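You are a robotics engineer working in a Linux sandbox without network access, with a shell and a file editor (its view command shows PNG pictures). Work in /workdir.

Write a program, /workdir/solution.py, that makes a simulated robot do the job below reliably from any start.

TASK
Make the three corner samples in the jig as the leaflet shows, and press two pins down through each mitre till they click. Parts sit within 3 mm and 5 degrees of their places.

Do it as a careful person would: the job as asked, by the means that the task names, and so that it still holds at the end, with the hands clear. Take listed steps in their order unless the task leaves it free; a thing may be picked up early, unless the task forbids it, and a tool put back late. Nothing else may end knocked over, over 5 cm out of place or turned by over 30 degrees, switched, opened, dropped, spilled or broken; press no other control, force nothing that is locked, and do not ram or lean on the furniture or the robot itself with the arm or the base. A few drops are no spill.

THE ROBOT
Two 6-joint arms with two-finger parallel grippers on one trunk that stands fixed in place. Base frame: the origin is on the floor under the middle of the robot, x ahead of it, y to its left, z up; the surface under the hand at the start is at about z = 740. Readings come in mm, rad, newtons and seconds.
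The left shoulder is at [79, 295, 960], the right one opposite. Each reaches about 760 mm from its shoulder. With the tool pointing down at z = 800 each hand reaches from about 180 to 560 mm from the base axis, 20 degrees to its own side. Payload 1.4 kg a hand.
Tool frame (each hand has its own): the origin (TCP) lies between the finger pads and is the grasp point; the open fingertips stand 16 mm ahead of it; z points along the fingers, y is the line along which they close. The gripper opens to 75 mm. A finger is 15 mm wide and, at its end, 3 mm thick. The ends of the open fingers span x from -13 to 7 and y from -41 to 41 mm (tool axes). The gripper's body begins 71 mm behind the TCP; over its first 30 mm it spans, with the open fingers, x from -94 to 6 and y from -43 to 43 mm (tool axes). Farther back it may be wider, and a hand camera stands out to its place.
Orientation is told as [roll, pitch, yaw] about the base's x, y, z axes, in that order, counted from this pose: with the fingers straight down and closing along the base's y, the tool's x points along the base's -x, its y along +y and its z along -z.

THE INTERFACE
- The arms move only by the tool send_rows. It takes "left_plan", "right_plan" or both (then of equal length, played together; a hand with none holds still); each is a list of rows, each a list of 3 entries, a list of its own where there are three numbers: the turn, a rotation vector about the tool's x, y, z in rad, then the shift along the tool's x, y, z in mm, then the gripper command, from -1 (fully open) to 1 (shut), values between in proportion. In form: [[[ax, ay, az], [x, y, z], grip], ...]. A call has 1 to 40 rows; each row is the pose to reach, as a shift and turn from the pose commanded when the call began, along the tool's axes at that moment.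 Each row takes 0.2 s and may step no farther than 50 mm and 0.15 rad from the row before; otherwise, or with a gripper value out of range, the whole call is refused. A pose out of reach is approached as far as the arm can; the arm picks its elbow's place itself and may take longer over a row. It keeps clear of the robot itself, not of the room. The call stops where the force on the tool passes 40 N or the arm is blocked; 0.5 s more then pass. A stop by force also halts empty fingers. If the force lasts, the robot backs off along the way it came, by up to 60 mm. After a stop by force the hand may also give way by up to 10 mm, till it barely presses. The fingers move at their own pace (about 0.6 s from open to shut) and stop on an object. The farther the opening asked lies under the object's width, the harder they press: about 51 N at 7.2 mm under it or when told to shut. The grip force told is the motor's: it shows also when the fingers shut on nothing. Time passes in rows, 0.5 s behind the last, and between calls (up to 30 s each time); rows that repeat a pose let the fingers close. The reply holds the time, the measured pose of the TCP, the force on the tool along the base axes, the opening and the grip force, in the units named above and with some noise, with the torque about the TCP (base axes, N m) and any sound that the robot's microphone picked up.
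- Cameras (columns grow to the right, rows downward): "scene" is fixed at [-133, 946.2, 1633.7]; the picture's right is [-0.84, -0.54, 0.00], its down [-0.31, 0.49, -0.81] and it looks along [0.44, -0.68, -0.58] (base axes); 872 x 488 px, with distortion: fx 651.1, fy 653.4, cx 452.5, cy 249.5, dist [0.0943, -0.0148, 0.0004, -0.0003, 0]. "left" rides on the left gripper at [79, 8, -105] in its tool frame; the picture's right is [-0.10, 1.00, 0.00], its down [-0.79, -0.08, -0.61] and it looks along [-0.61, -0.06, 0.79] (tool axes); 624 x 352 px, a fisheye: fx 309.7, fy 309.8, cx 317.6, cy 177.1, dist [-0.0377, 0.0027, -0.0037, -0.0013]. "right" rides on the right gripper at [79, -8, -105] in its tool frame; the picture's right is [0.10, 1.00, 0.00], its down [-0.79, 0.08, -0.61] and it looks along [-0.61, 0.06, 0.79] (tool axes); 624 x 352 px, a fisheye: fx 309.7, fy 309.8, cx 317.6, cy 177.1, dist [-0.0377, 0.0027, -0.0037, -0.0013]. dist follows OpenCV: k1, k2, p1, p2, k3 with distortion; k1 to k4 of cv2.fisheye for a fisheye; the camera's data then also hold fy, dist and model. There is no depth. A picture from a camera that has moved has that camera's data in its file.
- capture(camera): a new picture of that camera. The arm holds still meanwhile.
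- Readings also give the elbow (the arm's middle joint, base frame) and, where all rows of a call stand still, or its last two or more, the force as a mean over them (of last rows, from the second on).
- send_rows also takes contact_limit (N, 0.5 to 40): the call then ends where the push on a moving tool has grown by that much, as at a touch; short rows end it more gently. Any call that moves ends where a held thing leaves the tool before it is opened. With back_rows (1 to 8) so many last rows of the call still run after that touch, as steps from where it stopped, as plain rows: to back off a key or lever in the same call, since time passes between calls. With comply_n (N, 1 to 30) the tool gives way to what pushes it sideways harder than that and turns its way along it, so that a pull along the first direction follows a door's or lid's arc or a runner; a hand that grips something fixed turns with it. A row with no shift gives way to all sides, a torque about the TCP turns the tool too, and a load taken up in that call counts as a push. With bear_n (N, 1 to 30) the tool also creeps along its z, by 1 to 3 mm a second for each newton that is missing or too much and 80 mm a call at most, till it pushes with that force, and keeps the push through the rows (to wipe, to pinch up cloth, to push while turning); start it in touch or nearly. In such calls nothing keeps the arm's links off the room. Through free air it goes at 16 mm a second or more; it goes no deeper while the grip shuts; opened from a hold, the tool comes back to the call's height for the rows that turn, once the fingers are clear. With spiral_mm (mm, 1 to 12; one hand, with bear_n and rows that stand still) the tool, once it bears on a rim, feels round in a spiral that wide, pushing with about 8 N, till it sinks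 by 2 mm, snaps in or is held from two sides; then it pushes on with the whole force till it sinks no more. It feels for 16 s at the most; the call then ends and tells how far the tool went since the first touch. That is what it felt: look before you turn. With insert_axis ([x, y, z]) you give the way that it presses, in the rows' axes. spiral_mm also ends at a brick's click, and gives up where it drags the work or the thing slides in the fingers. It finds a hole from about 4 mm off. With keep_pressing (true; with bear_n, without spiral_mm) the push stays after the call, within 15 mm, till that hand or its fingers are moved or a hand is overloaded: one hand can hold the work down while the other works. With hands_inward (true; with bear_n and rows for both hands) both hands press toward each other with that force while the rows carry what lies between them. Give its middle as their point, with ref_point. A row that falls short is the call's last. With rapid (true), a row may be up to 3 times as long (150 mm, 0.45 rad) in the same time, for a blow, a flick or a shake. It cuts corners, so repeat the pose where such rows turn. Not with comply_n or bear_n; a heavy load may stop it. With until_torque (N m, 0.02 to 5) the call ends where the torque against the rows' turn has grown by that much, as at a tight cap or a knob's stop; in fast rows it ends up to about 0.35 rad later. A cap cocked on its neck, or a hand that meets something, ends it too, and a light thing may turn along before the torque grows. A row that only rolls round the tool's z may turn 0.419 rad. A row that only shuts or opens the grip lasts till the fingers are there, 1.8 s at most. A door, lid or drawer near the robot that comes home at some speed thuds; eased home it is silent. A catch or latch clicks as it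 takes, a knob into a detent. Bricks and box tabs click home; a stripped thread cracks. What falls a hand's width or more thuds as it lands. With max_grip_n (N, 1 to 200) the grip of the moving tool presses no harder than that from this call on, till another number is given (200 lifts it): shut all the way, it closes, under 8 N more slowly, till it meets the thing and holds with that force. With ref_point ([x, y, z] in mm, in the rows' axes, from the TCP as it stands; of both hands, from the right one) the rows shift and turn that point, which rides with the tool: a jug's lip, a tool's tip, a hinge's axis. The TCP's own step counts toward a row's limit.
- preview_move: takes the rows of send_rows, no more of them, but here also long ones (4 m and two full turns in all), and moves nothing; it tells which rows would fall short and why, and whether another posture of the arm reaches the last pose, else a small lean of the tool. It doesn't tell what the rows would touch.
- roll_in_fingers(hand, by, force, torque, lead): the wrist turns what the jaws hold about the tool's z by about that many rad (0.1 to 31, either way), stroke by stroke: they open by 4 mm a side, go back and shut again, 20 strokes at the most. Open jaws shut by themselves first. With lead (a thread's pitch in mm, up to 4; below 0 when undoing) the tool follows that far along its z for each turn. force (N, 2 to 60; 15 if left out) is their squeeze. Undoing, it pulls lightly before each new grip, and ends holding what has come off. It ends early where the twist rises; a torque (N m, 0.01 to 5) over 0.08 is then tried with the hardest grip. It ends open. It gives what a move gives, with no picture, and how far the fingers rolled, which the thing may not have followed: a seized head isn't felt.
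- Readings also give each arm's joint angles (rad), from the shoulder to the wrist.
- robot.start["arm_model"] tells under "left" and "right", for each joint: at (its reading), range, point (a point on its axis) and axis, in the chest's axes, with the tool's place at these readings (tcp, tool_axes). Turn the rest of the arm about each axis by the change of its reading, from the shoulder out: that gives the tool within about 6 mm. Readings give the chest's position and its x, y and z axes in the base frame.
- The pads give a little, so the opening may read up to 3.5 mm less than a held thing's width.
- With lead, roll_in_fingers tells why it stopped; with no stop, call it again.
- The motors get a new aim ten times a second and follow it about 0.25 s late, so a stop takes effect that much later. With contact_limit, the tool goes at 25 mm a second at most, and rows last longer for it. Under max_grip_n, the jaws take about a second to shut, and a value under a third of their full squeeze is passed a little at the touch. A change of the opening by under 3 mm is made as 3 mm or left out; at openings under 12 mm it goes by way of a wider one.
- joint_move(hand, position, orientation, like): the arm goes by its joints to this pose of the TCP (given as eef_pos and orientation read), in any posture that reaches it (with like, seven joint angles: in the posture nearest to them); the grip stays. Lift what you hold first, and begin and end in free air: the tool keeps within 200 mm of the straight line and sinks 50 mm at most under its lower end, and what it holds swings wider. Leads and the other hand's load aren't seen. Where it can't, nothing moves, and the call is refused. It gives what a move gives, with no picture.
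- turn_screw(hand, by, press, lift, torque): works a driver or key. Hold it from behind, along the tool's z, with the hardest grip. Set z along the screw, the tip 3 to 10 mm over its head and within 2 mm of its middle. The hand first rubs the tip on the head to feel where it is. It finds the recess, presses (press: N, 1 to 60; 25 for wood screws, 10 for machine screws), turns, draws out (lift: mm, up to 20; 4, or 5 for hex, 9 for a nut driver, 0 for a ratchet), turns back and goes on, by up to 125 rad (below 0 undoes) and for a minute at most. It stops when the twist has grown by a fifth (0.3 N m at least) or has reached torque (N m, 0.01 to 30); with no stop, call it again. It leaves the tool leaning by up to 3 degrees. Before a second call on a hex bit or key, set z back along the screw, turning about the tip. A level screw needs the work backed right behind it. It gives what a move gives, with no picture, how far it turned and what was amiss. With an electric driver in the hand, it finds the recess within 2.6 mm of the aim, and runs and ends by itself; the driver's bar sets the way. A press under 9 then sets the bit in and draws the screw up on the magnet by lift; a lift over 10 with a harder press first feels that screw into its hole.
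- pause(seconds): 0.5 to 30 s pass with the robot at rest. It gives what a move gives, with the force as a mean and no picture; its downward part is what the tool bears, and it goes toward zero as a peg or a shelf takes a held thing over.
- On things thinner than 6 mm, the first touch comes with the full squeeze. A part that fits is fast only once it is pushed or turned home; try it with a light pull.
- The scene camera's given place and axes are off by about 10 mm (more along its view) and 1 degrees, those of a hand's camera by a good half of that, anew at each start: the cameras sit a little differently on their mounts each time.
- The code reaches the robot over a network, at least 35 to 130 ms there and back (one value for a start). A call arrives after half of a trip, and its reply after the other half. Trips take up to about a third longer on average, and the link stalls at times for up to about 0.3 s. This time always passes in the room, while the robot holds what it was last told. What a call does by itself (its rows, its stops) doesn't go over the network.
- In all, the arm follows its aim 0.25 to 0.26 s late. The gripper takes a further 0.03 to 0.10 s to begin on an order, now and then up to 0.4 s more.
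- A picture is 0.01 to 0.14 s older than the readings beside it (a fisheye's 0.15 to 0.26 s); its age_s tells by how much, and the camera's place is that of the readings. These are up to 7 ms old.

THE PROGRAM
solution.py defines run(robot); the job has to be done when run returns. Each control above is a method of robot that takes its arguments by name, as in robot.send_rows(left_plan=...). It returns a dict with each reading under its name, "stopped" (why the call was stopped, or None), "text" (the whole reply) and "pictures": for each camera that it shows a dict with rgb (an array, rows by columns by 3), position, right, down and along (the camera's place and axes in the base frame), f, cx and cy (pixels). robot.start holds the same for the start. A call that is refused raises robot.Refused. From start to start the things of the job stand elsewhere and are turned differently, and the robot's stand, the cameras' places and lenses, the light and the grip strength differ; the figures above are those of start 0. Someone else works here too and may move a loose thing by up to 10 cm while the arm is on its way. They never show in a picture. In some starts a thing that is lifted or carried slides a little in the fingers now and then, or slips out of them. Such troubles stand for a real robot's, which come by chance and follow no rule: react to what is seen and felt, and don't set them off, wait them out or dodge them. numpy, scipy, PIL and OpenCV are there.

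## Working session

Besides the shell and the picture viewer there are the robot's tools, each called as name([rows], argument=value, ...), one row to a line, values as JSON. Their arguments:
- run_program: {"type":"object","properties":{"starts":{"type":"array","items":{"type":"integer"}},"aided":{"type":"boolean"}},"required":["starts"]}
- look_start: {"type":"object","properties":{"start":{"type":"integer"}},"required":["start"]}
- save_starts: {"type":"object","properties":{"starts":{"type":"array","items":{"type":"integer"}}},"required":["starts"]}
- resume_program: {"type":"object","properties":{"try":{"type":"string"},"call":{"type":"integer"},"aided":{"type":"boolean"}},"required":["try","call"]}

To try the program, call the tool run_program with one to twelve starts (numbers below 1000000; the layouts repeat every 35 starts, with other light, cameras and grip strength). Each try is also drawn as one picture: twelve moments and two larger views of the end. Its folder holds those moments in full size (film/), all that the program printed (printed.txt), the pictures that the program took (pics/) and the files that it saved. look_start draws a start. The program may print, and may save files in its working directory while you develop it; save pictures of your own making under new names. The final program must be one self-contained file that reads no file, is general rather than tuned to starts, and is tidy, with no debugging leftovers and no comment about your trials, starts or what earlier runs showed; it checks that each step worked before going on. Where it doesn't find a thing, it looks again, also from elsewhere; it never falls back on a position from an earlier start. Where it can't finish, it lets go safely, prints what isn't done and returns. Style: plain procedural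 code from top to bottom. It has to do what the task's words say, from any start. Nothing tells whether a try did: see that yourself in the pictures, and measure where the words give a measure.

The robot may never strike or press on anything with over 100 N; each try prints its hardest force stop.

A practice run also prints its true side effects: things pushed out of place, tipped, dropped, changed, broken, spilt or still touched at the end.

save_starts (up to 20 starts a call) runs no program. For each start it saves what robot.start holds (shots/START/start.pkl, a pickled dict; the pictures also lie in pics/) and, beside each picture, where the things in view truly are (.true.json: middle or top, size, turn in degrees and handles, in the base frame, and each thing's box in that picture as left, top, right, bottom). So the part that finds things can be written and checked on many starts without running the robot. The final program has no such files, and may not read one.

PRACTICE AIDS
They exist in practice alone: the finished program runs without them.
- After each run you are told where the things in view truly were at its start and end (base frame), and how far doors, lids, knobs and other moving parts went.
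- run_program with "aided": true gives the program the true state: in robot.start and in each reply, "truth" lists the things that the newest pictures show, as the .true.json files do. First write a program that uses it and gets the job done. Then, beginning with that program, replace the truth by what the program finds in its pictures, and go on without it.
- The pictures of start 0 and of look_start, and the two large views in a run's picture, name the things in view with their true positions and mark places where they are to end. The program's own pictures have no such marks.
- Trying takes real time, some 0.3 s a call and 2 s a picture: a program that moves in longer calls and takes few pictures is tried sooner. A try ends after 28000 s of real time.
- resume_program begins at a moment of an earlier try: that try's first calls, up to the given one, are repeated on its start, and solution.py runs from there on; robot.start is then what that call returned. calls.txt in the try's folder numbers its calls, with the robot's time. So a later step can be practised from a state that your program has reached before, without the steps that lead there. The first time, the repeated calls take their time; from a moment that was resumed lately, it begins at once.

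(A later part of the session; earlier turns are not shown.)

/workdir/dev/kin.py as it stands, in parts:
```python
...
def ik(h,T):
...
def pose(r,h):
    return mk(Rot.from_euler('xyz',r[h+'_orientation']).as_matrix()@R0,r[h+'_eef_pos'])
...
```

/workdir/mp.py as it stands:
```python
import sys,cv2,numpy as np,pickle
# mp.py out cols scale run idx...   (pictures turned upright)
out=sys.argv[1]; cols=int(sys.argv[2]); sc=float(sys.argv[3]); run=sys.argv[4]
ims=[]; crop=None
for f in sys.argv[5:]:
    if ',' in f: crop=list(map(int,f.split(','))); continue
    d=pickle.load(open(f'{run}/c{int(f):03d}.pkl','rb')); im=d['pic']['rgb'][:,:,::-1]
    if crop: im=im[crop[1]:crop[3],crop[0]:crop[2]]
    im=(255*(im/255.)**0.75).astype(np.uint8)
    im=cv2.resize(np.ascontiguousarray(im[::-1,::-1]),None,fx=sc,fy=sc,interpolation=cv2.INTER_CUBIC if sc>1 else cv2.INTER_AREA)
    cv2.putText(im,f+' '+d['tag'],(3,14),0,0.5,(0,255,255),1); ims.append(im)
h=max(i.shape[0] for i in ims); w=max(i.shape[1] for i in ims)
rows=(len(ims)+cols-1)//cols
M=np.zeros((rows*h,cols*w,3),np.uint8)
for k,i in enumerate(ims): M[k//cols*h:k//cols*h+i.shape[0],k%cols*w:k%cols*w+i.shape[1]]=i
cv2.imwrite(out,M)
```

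View /workdir/v/a.png

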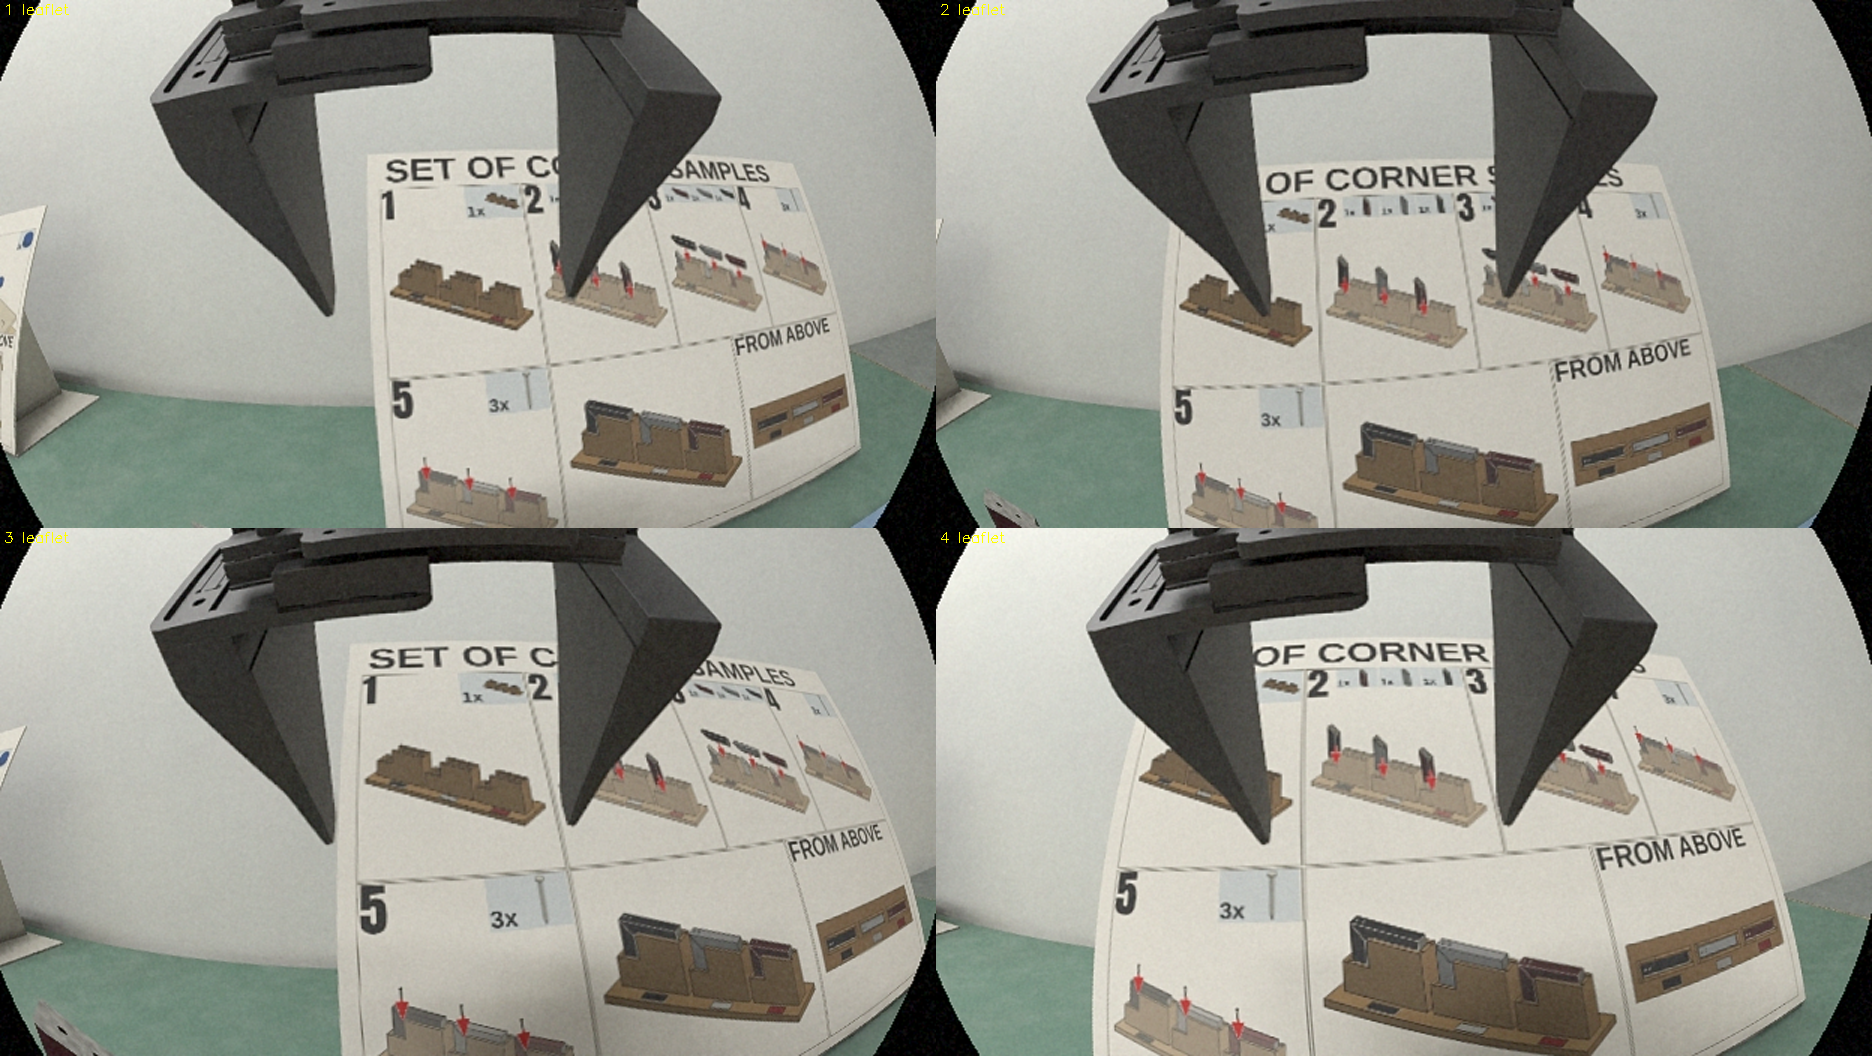

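View /workdir/v/b.png

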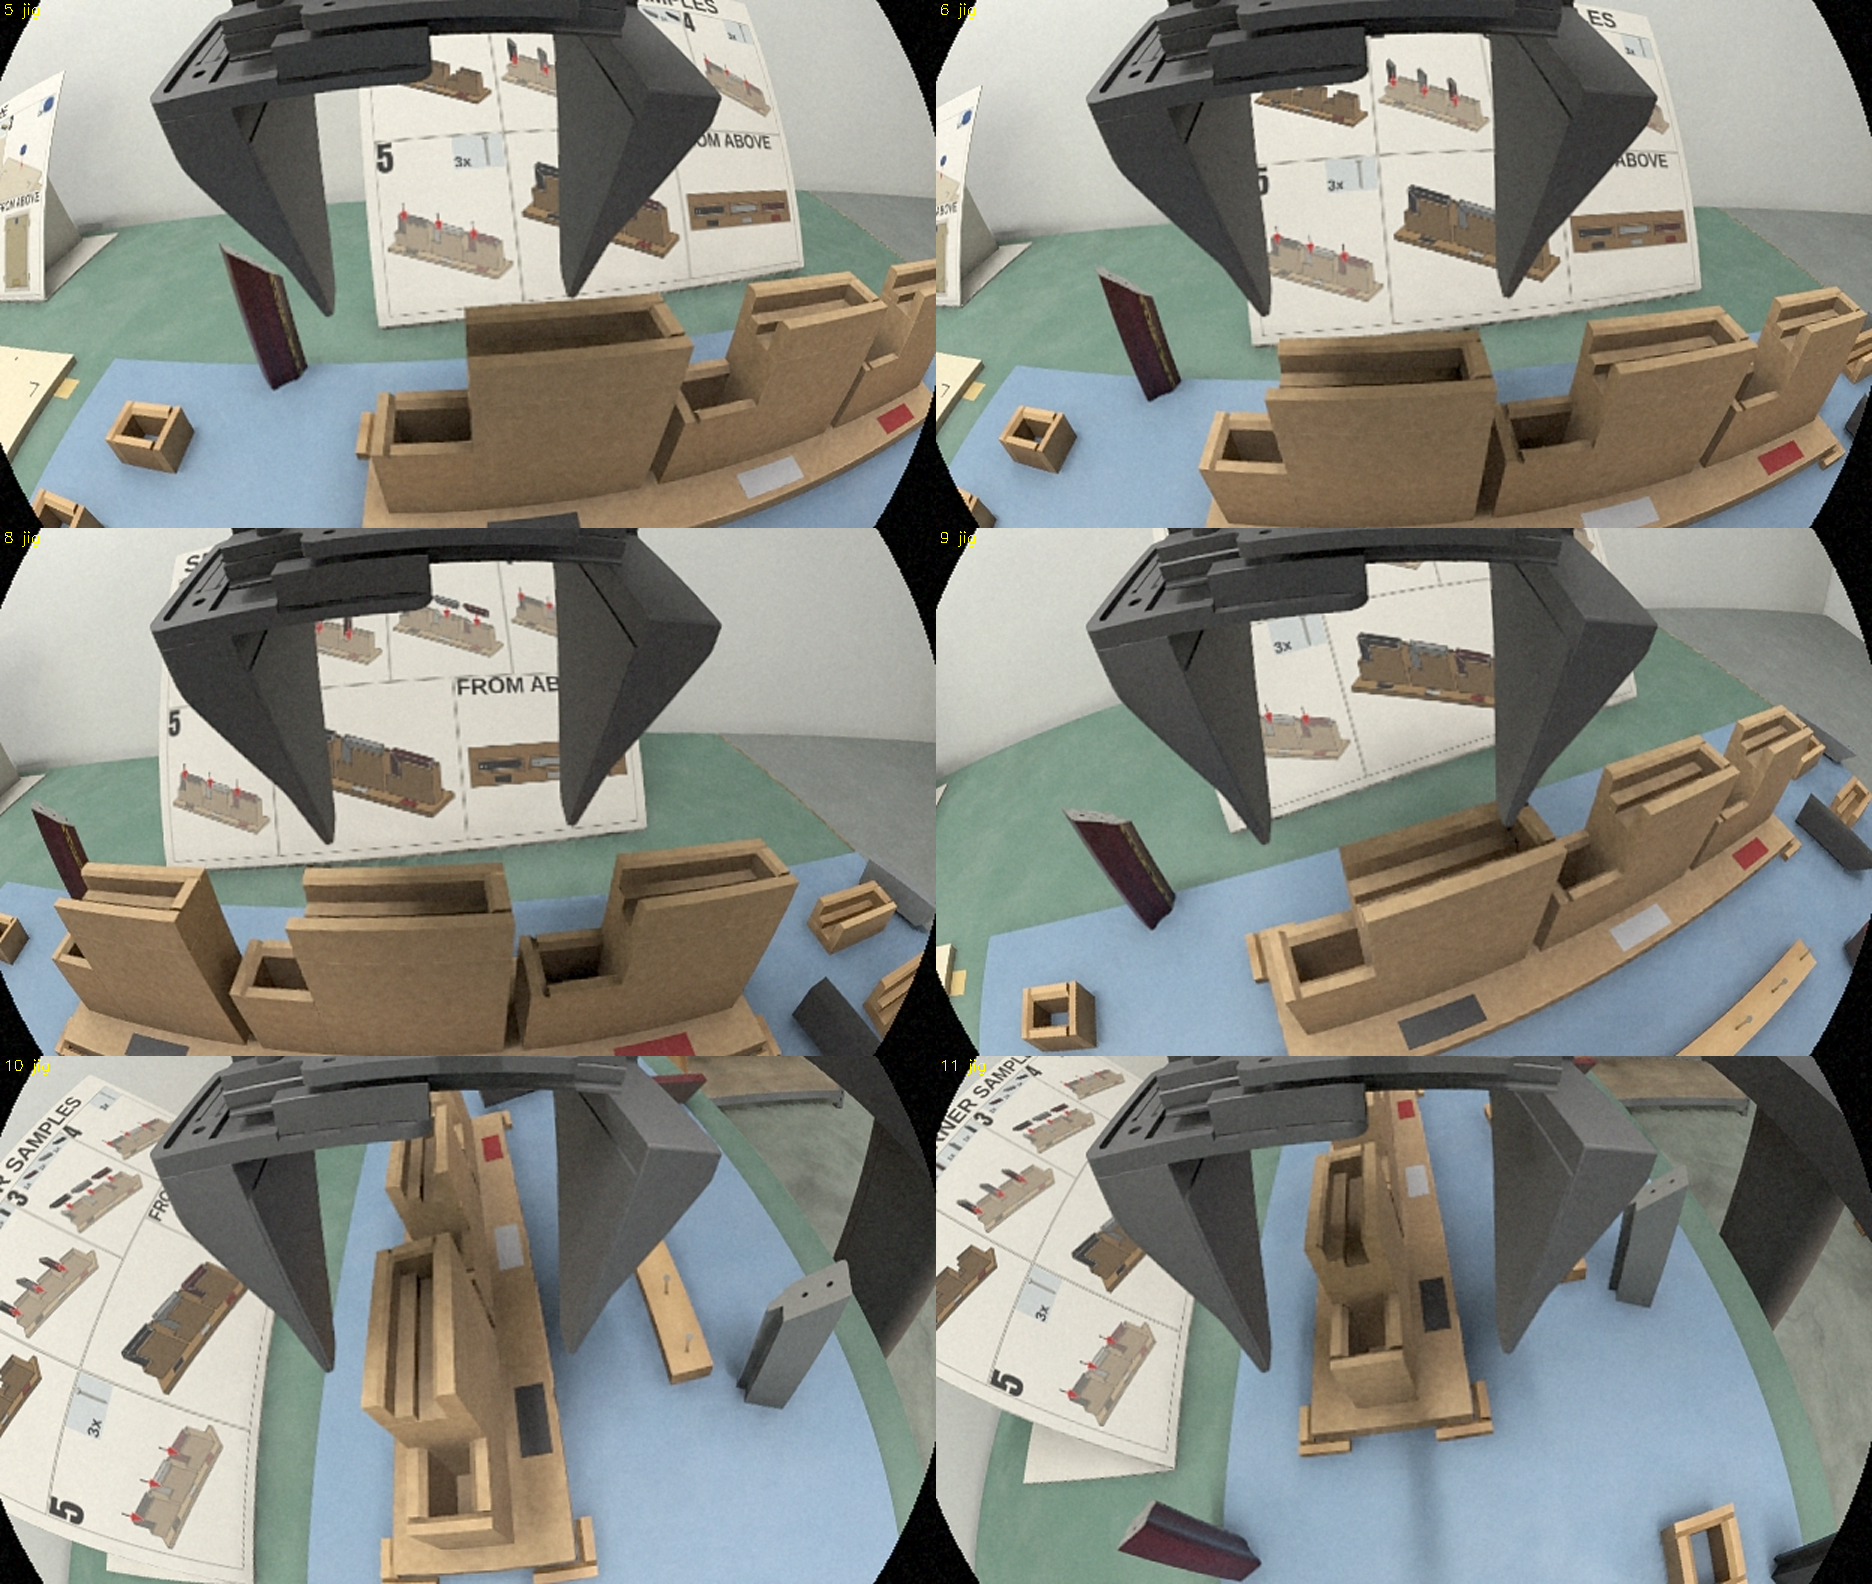

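```bash
cd /workdir; python3 mp.py v/a.png 4 3 runs/006_start0 250,0,400,180 13 14 15 16 17 18 19 20 21 24 25 26;python3 mp.py v/b.png 3 2.6 runs/006_start0 200,0,440,200 31 32 33 34 35 36 42 43 45 46 47 48; ls runs/006_start0
```

```text
c001.pkl
c002.pkl
c003.pkl
c004.pkl
c005.pkl
c006.pkl
c007.pkl
c008.pkl
c009.pkl
c010.pkl
c011.pkl
c012.pkl
c013.pkl
c014.pkl
c015.pkl
c016.pkl
c017.pkl
c018.pkl
c019.pkl
c020.pkl
c021.pkl
c022.pkl
c023.pkl
c024.pkl
c025.pkl
c026.pkl
c027.pkl
c028.pkl
c029.pkl
c030.pkl
c031.pkl
c032.pkl
c033.pkl
c034.pkl
c035.pkl
c036.pkl
c037.pkl
c038.pkl
c039.pkl
c040.pkl
c041.pkl
c042.pkl
c043.pkl
c044.pkl
c045.pkl
c046.pkl
c047.pkl
calls.txt
film
film.png
log.pkl
pics
printed.txt
solution.pyTraceback (most recent call last):
  File "/workdir/mp.py", line 7, in <module>
    d=pickle.load(open(f'{run}/c{int(f):03d}.pkl','rb')); im=d['pic']['rgb'][:,:,::-1]
                  ~~~~^^^^^^^^^^^^^^^^^^^^^^^^^^^^^^^^^
FileNotFoundError: [Errno 2] No such file or directory: 'runs/006_start0/c048.pkl'
```

View /workdir/v/a.png

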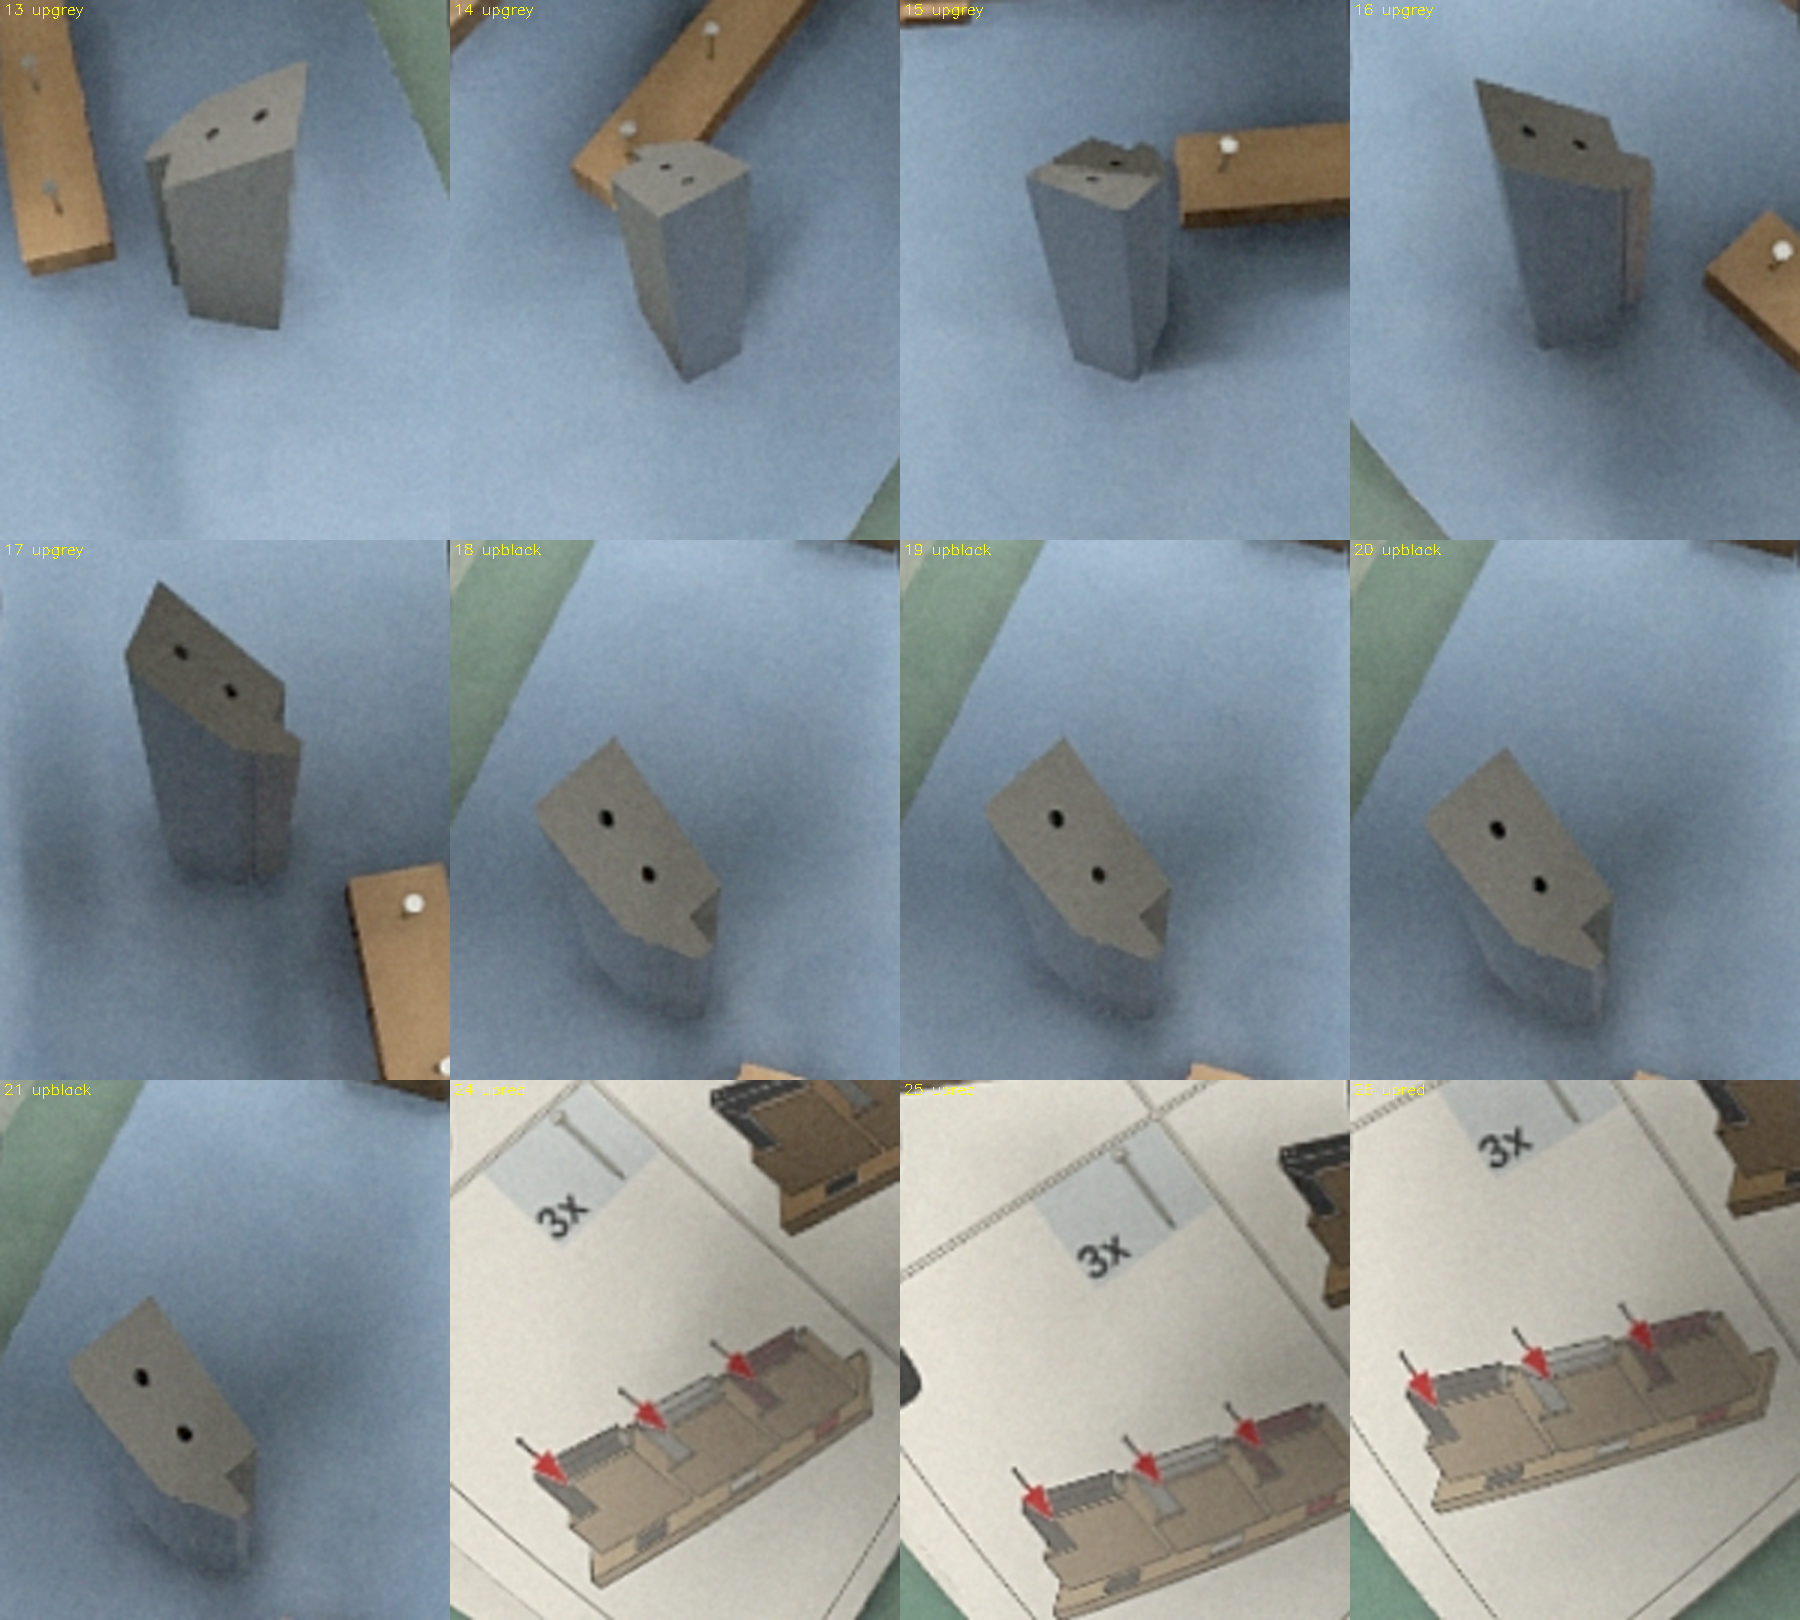

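```bash
cd /workdir; cat > k2.py <<'E'
import sys; sys.path.insert(0,'dev')
from ex import *
np.set_printoptions(precision=1,suppress=True,linewidth=200)
L=pickle.load(open(sys.argv[1]+'/log.pkl','rb'))
for i,(h,c,r) in enumerate(L):
    T=pose(r,h); qc=ik(h,c)
    extra=[l for l in r['text'].split('\n') if not any(l.startswith(k) for k in('clock','left_','right_','chest','left joints','right joints'))]
    print(i,h[0],r['clock'],c[:3,3],T[:3,3]-c[:3,3],(ik(h,T)-qc)*1000 if ik(h,T) is not None else None,np.array(r[h+'_ft_force']),extra)
E
python3 k2.py runs/006_start0
```

```text
0 l 0.9 [ 330.  300. 1000.] [ 5.7 -1.1 -2.8] [ -1.1  16.7  -9.4 -12.4  -7.    5.9] [ 1.8 -0.9  0.1] []
1 r 1.8 [ 300. -400. 1000.] [-0.4 -2.5  0. ] [ -3.8  -9.5   9.1 -11.5   6.3 -10.8] [-1.6 -0.2 -0.2] []
2 l 4.7 [640. 230. 950.] [-3.7  0.5  2.9] [ -2.6 -11.7   4.7  14.2  -9.5  -1.2] [-3.3  0.4 -0.4] []
3 l 6.3 [640. 130. 950.] [-0.8  1.1  5.4] [ -4.3 -19.9  19.2 -10.  -13.3  -9.1] [-2.6 -0.4 -1.2] []
4 l 8.1 [690. 230. 890.] [ 0.6 -1.  11.8] [  3.5 -18.6  -3.3   6.6   9.8   7.2] [-0.5 -0.4 -0.3] []
5 l 9.8 [690. 130. 890.] [-0.5  0.7  6.6] [ -2.  -19.7  17.2  -8.2  -6.3  -5.1] [-3.2  0.9  0.1] []
6 l 11.8 [535. 220. 885.] [ 0.5 -0.7 -6.8] [  4.5   9.7  11.3 -19.2  10.6   4.3] [ 0.3 -0.5 -0.1] []
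7 l 13.0 [535. 170. 885.] [-0.2  1.2  4.4] [ -4.5 -22.8  24.3 -19.4  -9.2  -9.7] [-1.6  0.2  0. ] []
8 l 14.4 [535.  90. 885.] [-0.7  0.6  3.9] [ -2.8 -21.4  24.8 -16.1  -9.1  -7.4] [-2.1  1.7  0. ] []
9 l 15.6 [535.  30. 885.] [0.7 0.8 5.4] [ -4.  -20.9  20.5 -13.   -9.5 -11. ] [-4.   2.9  0.1] []
10 l 17.6 [540. 200. 880.] [2.2 0.  4.5] [  1.6  -3.5 -11.5   2.2   8.5   3.7] [-1.  0.  0.] []
11 l 20.6 [520. 200. 880.] [-1.7  1.4 -7.4] [-4.  16.6 -2.2  3.7 -6.   9. ] [ 1.9 -1.2 -0.5] []
12 l 22.0 [520. 280. 880.] [-1.9  0.8 -5.2] [ 2.2  6.3 11.2 -8.1  9.1  1.5] [-0.1 -0.6  0.8] []
13 l 27.2 [500. 170. 880.] [ 0.1  3.3 -6. ] [ -5.6  19.4 -11.2  10.7   4.3  -2.9] [ 1.5  0.1 -0.5] []
14 l 32.9 [382. 197. 875.] [-1.2  1.  -3.2] [ -6.3  12.1  -4.4   6.4 -10.2   2.5] [ 0.3 -0.3  0. ] []
15 l 35.3 [382. 197. 875.] [-0.9 -2.3  1.5] [  5.7 -15.1  13.6 -11.6  -5.4  -9.3] [-1.3  0.2 -0.5] []
16 l 37.7 [382. 197. 875.] [ 0.5 -2.2  1.7] [ 6.1 -4.5 -1.5 -1.5 -1.  -5.9] [-0.1  0.4 -0.1] []
17 l 40.1 [382. 197. 875.] [-0.6 -0.4 -3. ] [  0.2  18.  -10.9   8.6  -4.1 -11.9] [ 0.9 -0.9  0.7] []
18 l 41.9 [382. 197. 875.] [-1.1 -0.4 -2.6] [ -0.2  15.4  -9.    9.3  -3.6 -11.2] [ 1.4 -0.9 -0.8] []
19 l 43.5 [332. 398. 875.] [  41.4 -167.8   -3.8] [ 304.2  127.1 -131.6   17.5   -1.1 4059.3] [ 0.5 -0.5 -0.9] ['left hand out of reach, approached as far as the arm can: row 5 (row 5: joint 6 at its end (1 is at the shoulder); short by 7.0 mm and 0.14 rad)']
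20 l 44.3 [332. 398. 875.] [  41.3 -167.8   -3.8] [ 306.   -10.9   29.1   -5.3   -1.1 3162. ] [ 0.5 -0.1 -0.2] ['left hand out of reach, approached as far as the arm can: row 1 (row 1: joint 6 at its end (1 is at the shoulder); short by 1.0 mm and 0.105 rad)']
21 l 45.1 [332. 398. 875.] [  41.7 -165.6   -3.7] [ 390.5  -98.6  141.7  -30.2   -1.1 2352.6] [ 0.7 -0.7 -0.1] ['left hand out of reach, approached as far as the arm can: row 1 (row 1: joint 6 at its end (1 is at the shoulder); short by 1.0 mm and 0.105 rad)']
22 l 46.0 [332. 398. 875.] [  41.5 -163.8   -4.4] [ 499.4  -88.3  131.5  -31.6   -3.8 1568.4] [1.7 0.4 0.3] ['left hand out of reach, approached as far as the arm can: row 1 (row 1: joint 6 at its end (1 is at the shoulder); short by 1.0 mm and 0.105 rad)']
23 l 46.8 [332. 398. 875.] [  41.6 -163.8   -4.4] [576.2  17.2  -2.   -3.6  -3.8 747.2] [ 0.7 -0.6  0.3] ['left hand out of reach, approached as far as the arm can: row 1 (row 1: joint 6 at its end (1 is at the shoulder); short by 1.0 mm and 0.105 rad)']
24 l 50.6 [350. 398. 900.] [  42.  -156.6    0.2] [ 416.9  104.4 -148.5   35.3   -4.4  604.9] [ 1.3 -0.3 -0.1] []
25 l 53.6 [633. 329. 880.] [  45.  -110.8    3.3] [ 236.1  263.8 -487.2  177.7  249.4  335.8] [-2.9  0.4  0.1] []
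26 l 54.8 [633. 329. 880.] [  49.7 -110.4   10.7] [ 208.4  327.7 -627.6  198.5  128.6   80.6] [-0.7  0.4 -0.4] ['left hand out of reach, approached as far as the arm can: row 3 (row 3: the arm is stretched; short by 2.0 mm and 0.052 rad)']
27 l 55.6 [633. 329. 880.] [  46.5 -110.4    4.9] None [-1.6  0.   0.2] ['left hand out of reach, approached as far as the arm can: row 1 (row 1: the arm is stretched; short by 2.0 mm and 0.052 rad)']
28 l 57.4 [633. 329. 880.] [  44.5 -112.   -13.7] [ 223.7  187.  -256.2  -52.2   42.6 -384.6] [ 1.8 -0.5  0.5] []
29 l 58.8 [500. 380. 900.] [ 140.8 -119.5    1.4] None [-0.4 -0.5  0.2] ["left hand out of reach, approached as far as the arm can: row 4 (row 4: the arm can't take that pose from this posture; short by 19.0 mm and 0.105 rad)"]
30 l 61.3 [ 330.  300. 1000.] [  97.7  -76.4 -110.5] [ 282.1   80.6  369.3 -866.7  175.5    1. ] [ 2.9 -0.5 -0.6] []
31 r 64.3 [345. -95. 900.] [-4.5 -2.3  4.4] [ -1.8 -15.7   7.3  15.4  -7.8  -6.8] [-2.  -1.4 -0.2] []
32 r 66.9 [345. -95. 810.] [-0.3  3.1  5.5] [  4.5 -14.2  -2.3   5.1  -7.9  -7.4] [ 0.5 -0.1  0.4] []
33 r 69.5 [345. -95. 810.] [0.6 0.5 1.9] [ -3.5 -12.2  10.5 -10.6  -6.4   7.5] [-0.4  0.8  0.1] []
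34 r 72.1 [345. -95. 810.] [2.1 0.9 2.1] [-6.2 -4.9 -3.5 -1.6 -7.6  7.8] [-0.4 -0.3  0.5] []
35 r 74.8 [345. -95. 810.] [-1.9 -2.1 -3.7] [-3.3 16.1 -8.  12.5 -4.7  6.7] [ 1.   1.5 -0.9] []
36 r 79.0 [420. -20. 810.] [-1.2  3.8  3.4] [  5.1 -13.1  10.1 -12.6 -11.2 -12.6] [-0.1 -0.1 -0.1] []
37 r 80.2 [420.  40. 810.] [2.1 0.9 5.4] [ -3.5 -15.7   8.6 -10.8  -8.  -10.7] [-0.6 -1.2 -0.5] []
38 r 81.8 [420. -20. 880.] [ 2.7  4.9 -6. ] [  6.2  22.2 -14.6 -11.5   4.9   7.5] [ 2.2  1.7 -0.5] []
39 r 83.6 [535. -80. 885.] [1.3 2.3 6.5] [  4.1 -13.4   1.7  -6.    4.8   4.5] [-2.1 -1.2 -0.8] []
40 r 84.8 [ 535. -140.  885.] [-2.1 -1.8 -7.1] [ 1.5 12.   4.7  2.3 12.5  8. ] [2.3 1.  0.8] []
41 r 88.4 [ 520. -100.  880.] [ 1.5  0.  -6. ] [ -4.1  22.7 -20.    5.   -6.8  10.2] [ 1.  -0.1 -0.1] []
42 r 90.4 [ 460. -190.  830.] [-2.5 -1.2 -4.8] [ 3.9 13.5 -0.   5.5 10.  -7.9] [ 2.4  0.9 -0.5] []
43 r 93.1 [ 460. -190.  830.] [1.7 1.5 2.5] [ 4.9 -3.9 -5.1 -0.3  4.3 -7.1] [-0.5 -0.2  0. ] []
44 r 95.7 [ 460. -190.  830.] [-3.5  1.2 -5.8] [ 6.5 19.7 -8.5 11.9  4.5 -7.5] [1.3 0.5 0. ] []
45 r 98.3 [ 450. -280.  830.] [ 0.   2.4 -1.2] [ 5.7  4.2 -1.8 -0.2  1.9 10.7] [ 1.1 -0.1 -0.9] []
46 r 100.9 [ 555. -337.  820.] [-3.6  3.6  3.6] [  3.9 -18.7  19.4   0.9  -7.5  -2.7] [0.5 0.9 0.4] []
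47 r 103.5 [ 555. -337.  820.] [ 1.2 -2.5  5.2] [ -4.7 -18.6  14.7 -12.3   3.3  11.2] [-2.8  0.2  0.1] []
48 r 106.1 [ 555. -337.  820.] [-3.4 -2.4 -7.4] [ -3.2  24.1 -17.   20.2   6.7  10.2] [ 2.  -0.3  0.4] []
```

```bash
cd /workdir; python3 mp.py v/b.png 3 2.6 runs/006_start0 200,0,440,190 30 31 34 35 36 40 41 42 45 46 47 44
```

```text
(no output)
```

View /workdir/v/b.png

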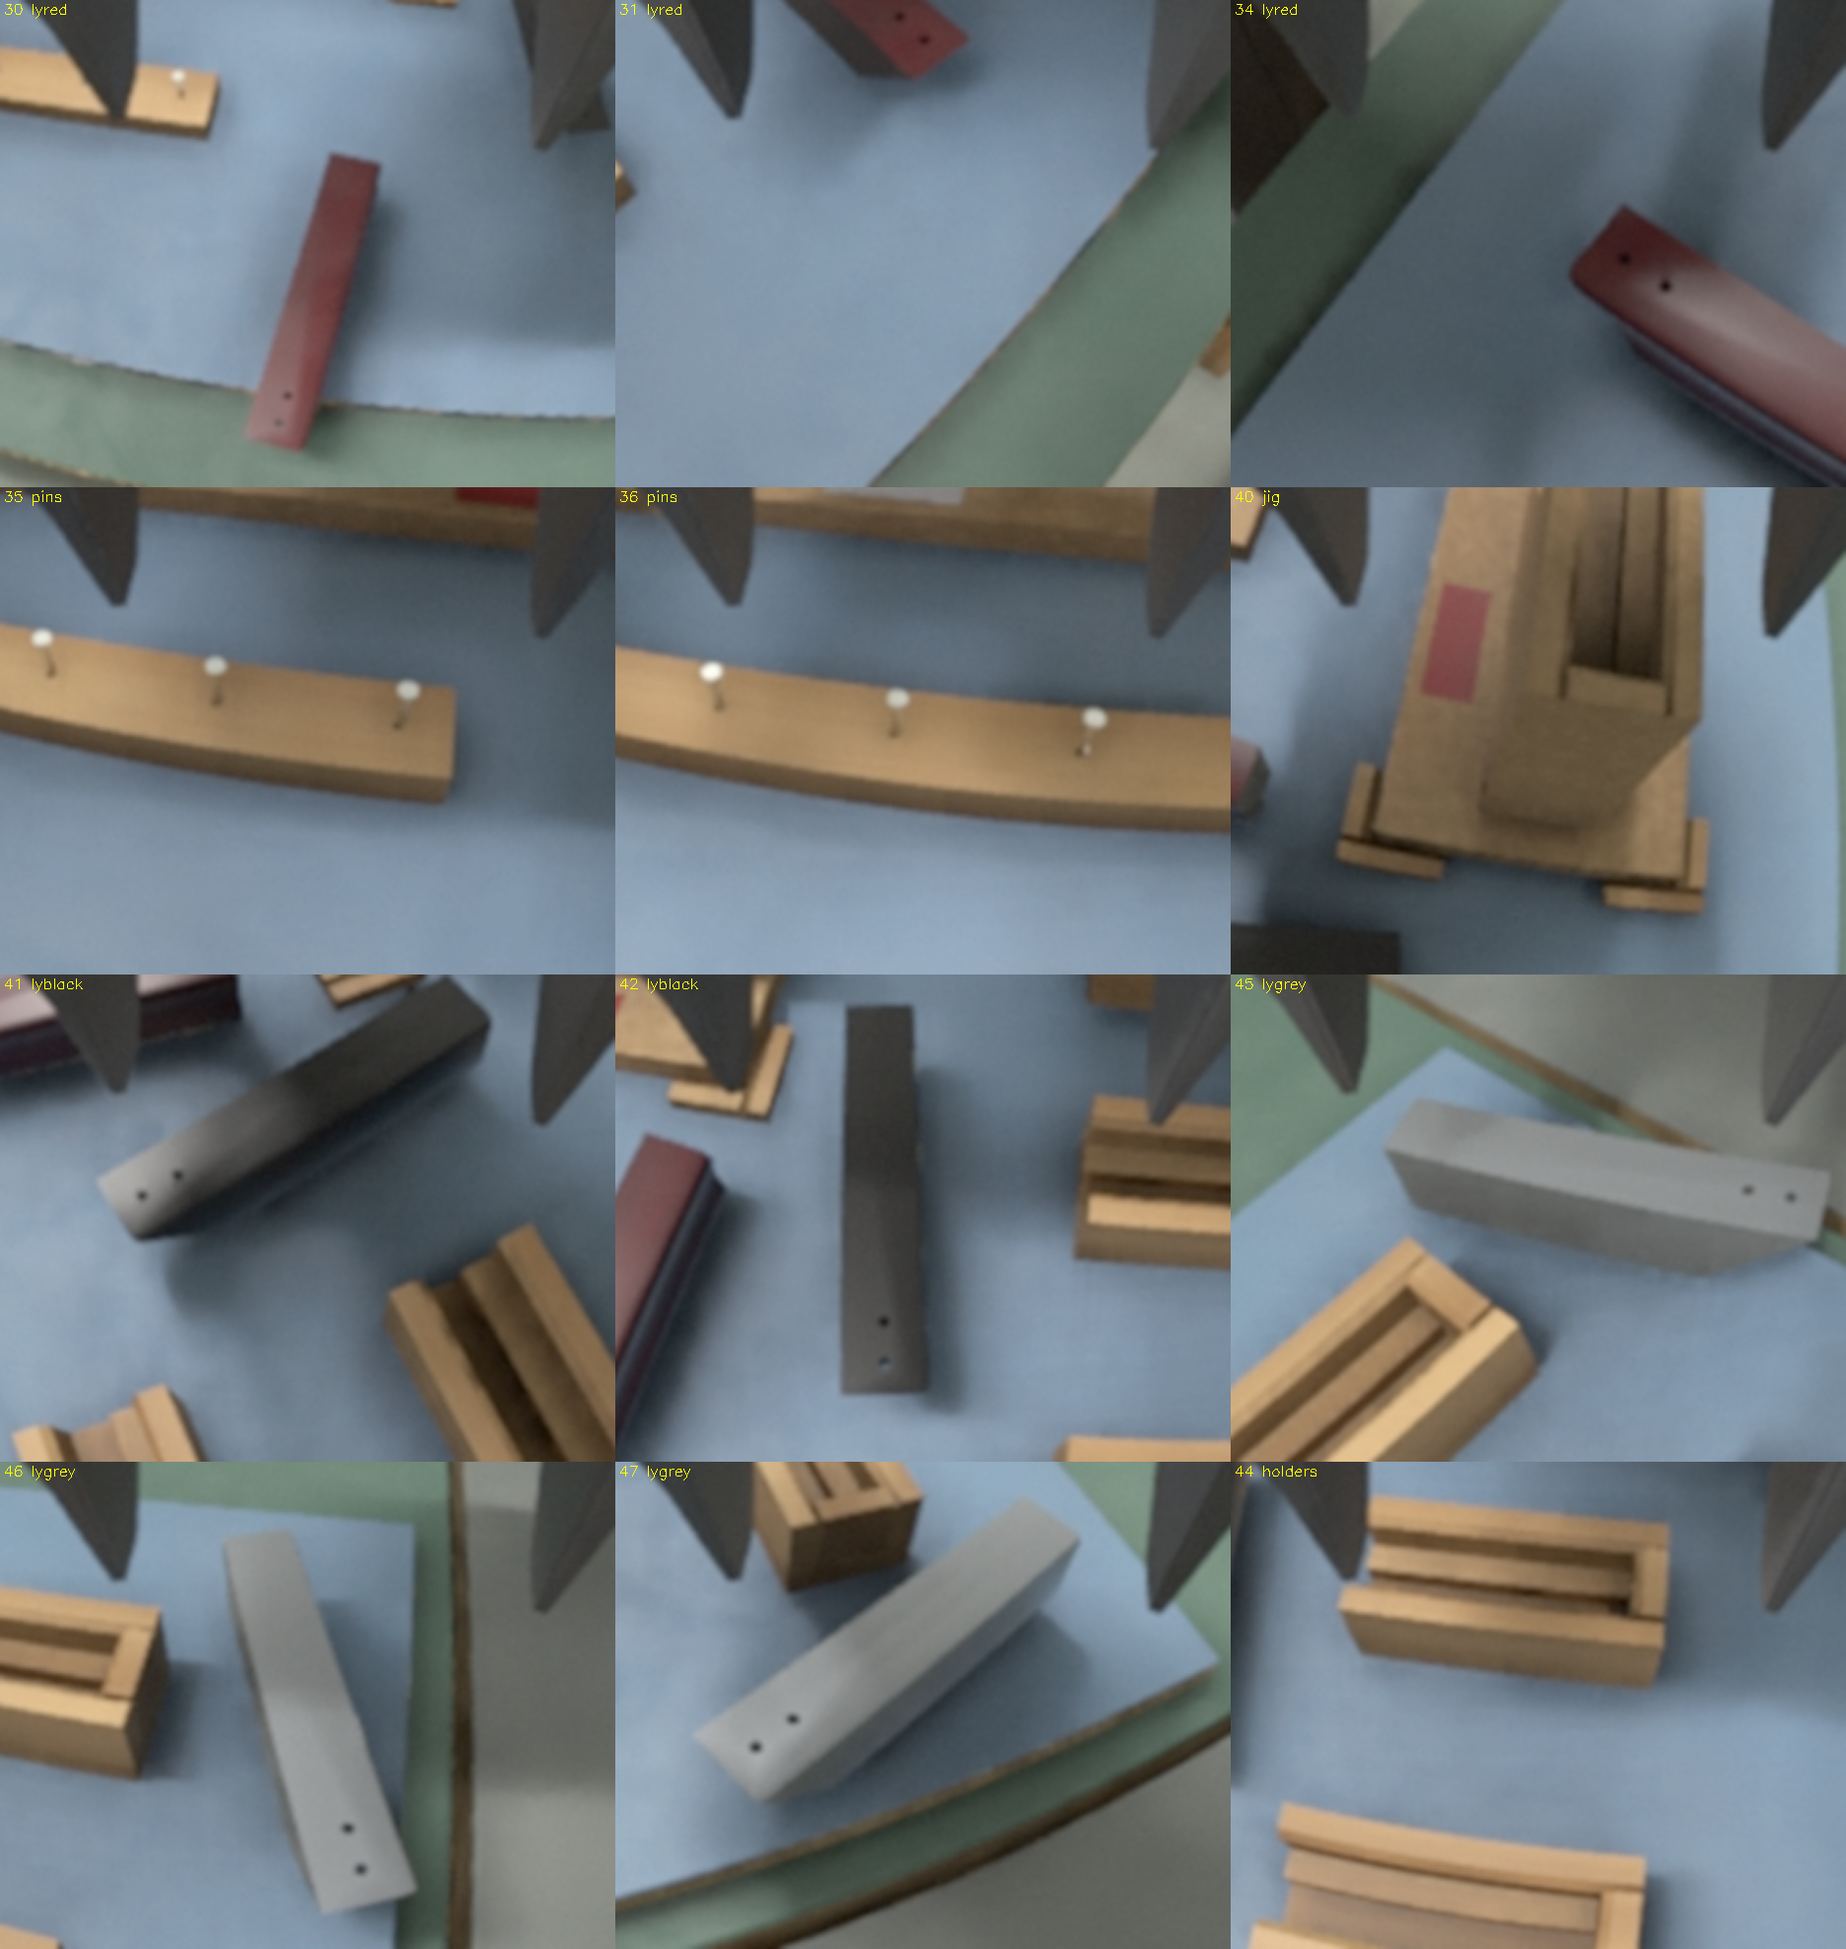

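```bash
cd /workdir; python3 mp.py v/a.png 3 4 runs/006_start0 270,0,400,260 10 150,0,460,130 ;python3 mp.py v/b.png 1 5 runs/006_start0 150,0,480,150 6 9; python3 mp.py v/a.png 3 4.5 runs/006_start0 260,0,400,250 10 11 260,0,400,250 40
```

```text
(no output)
```

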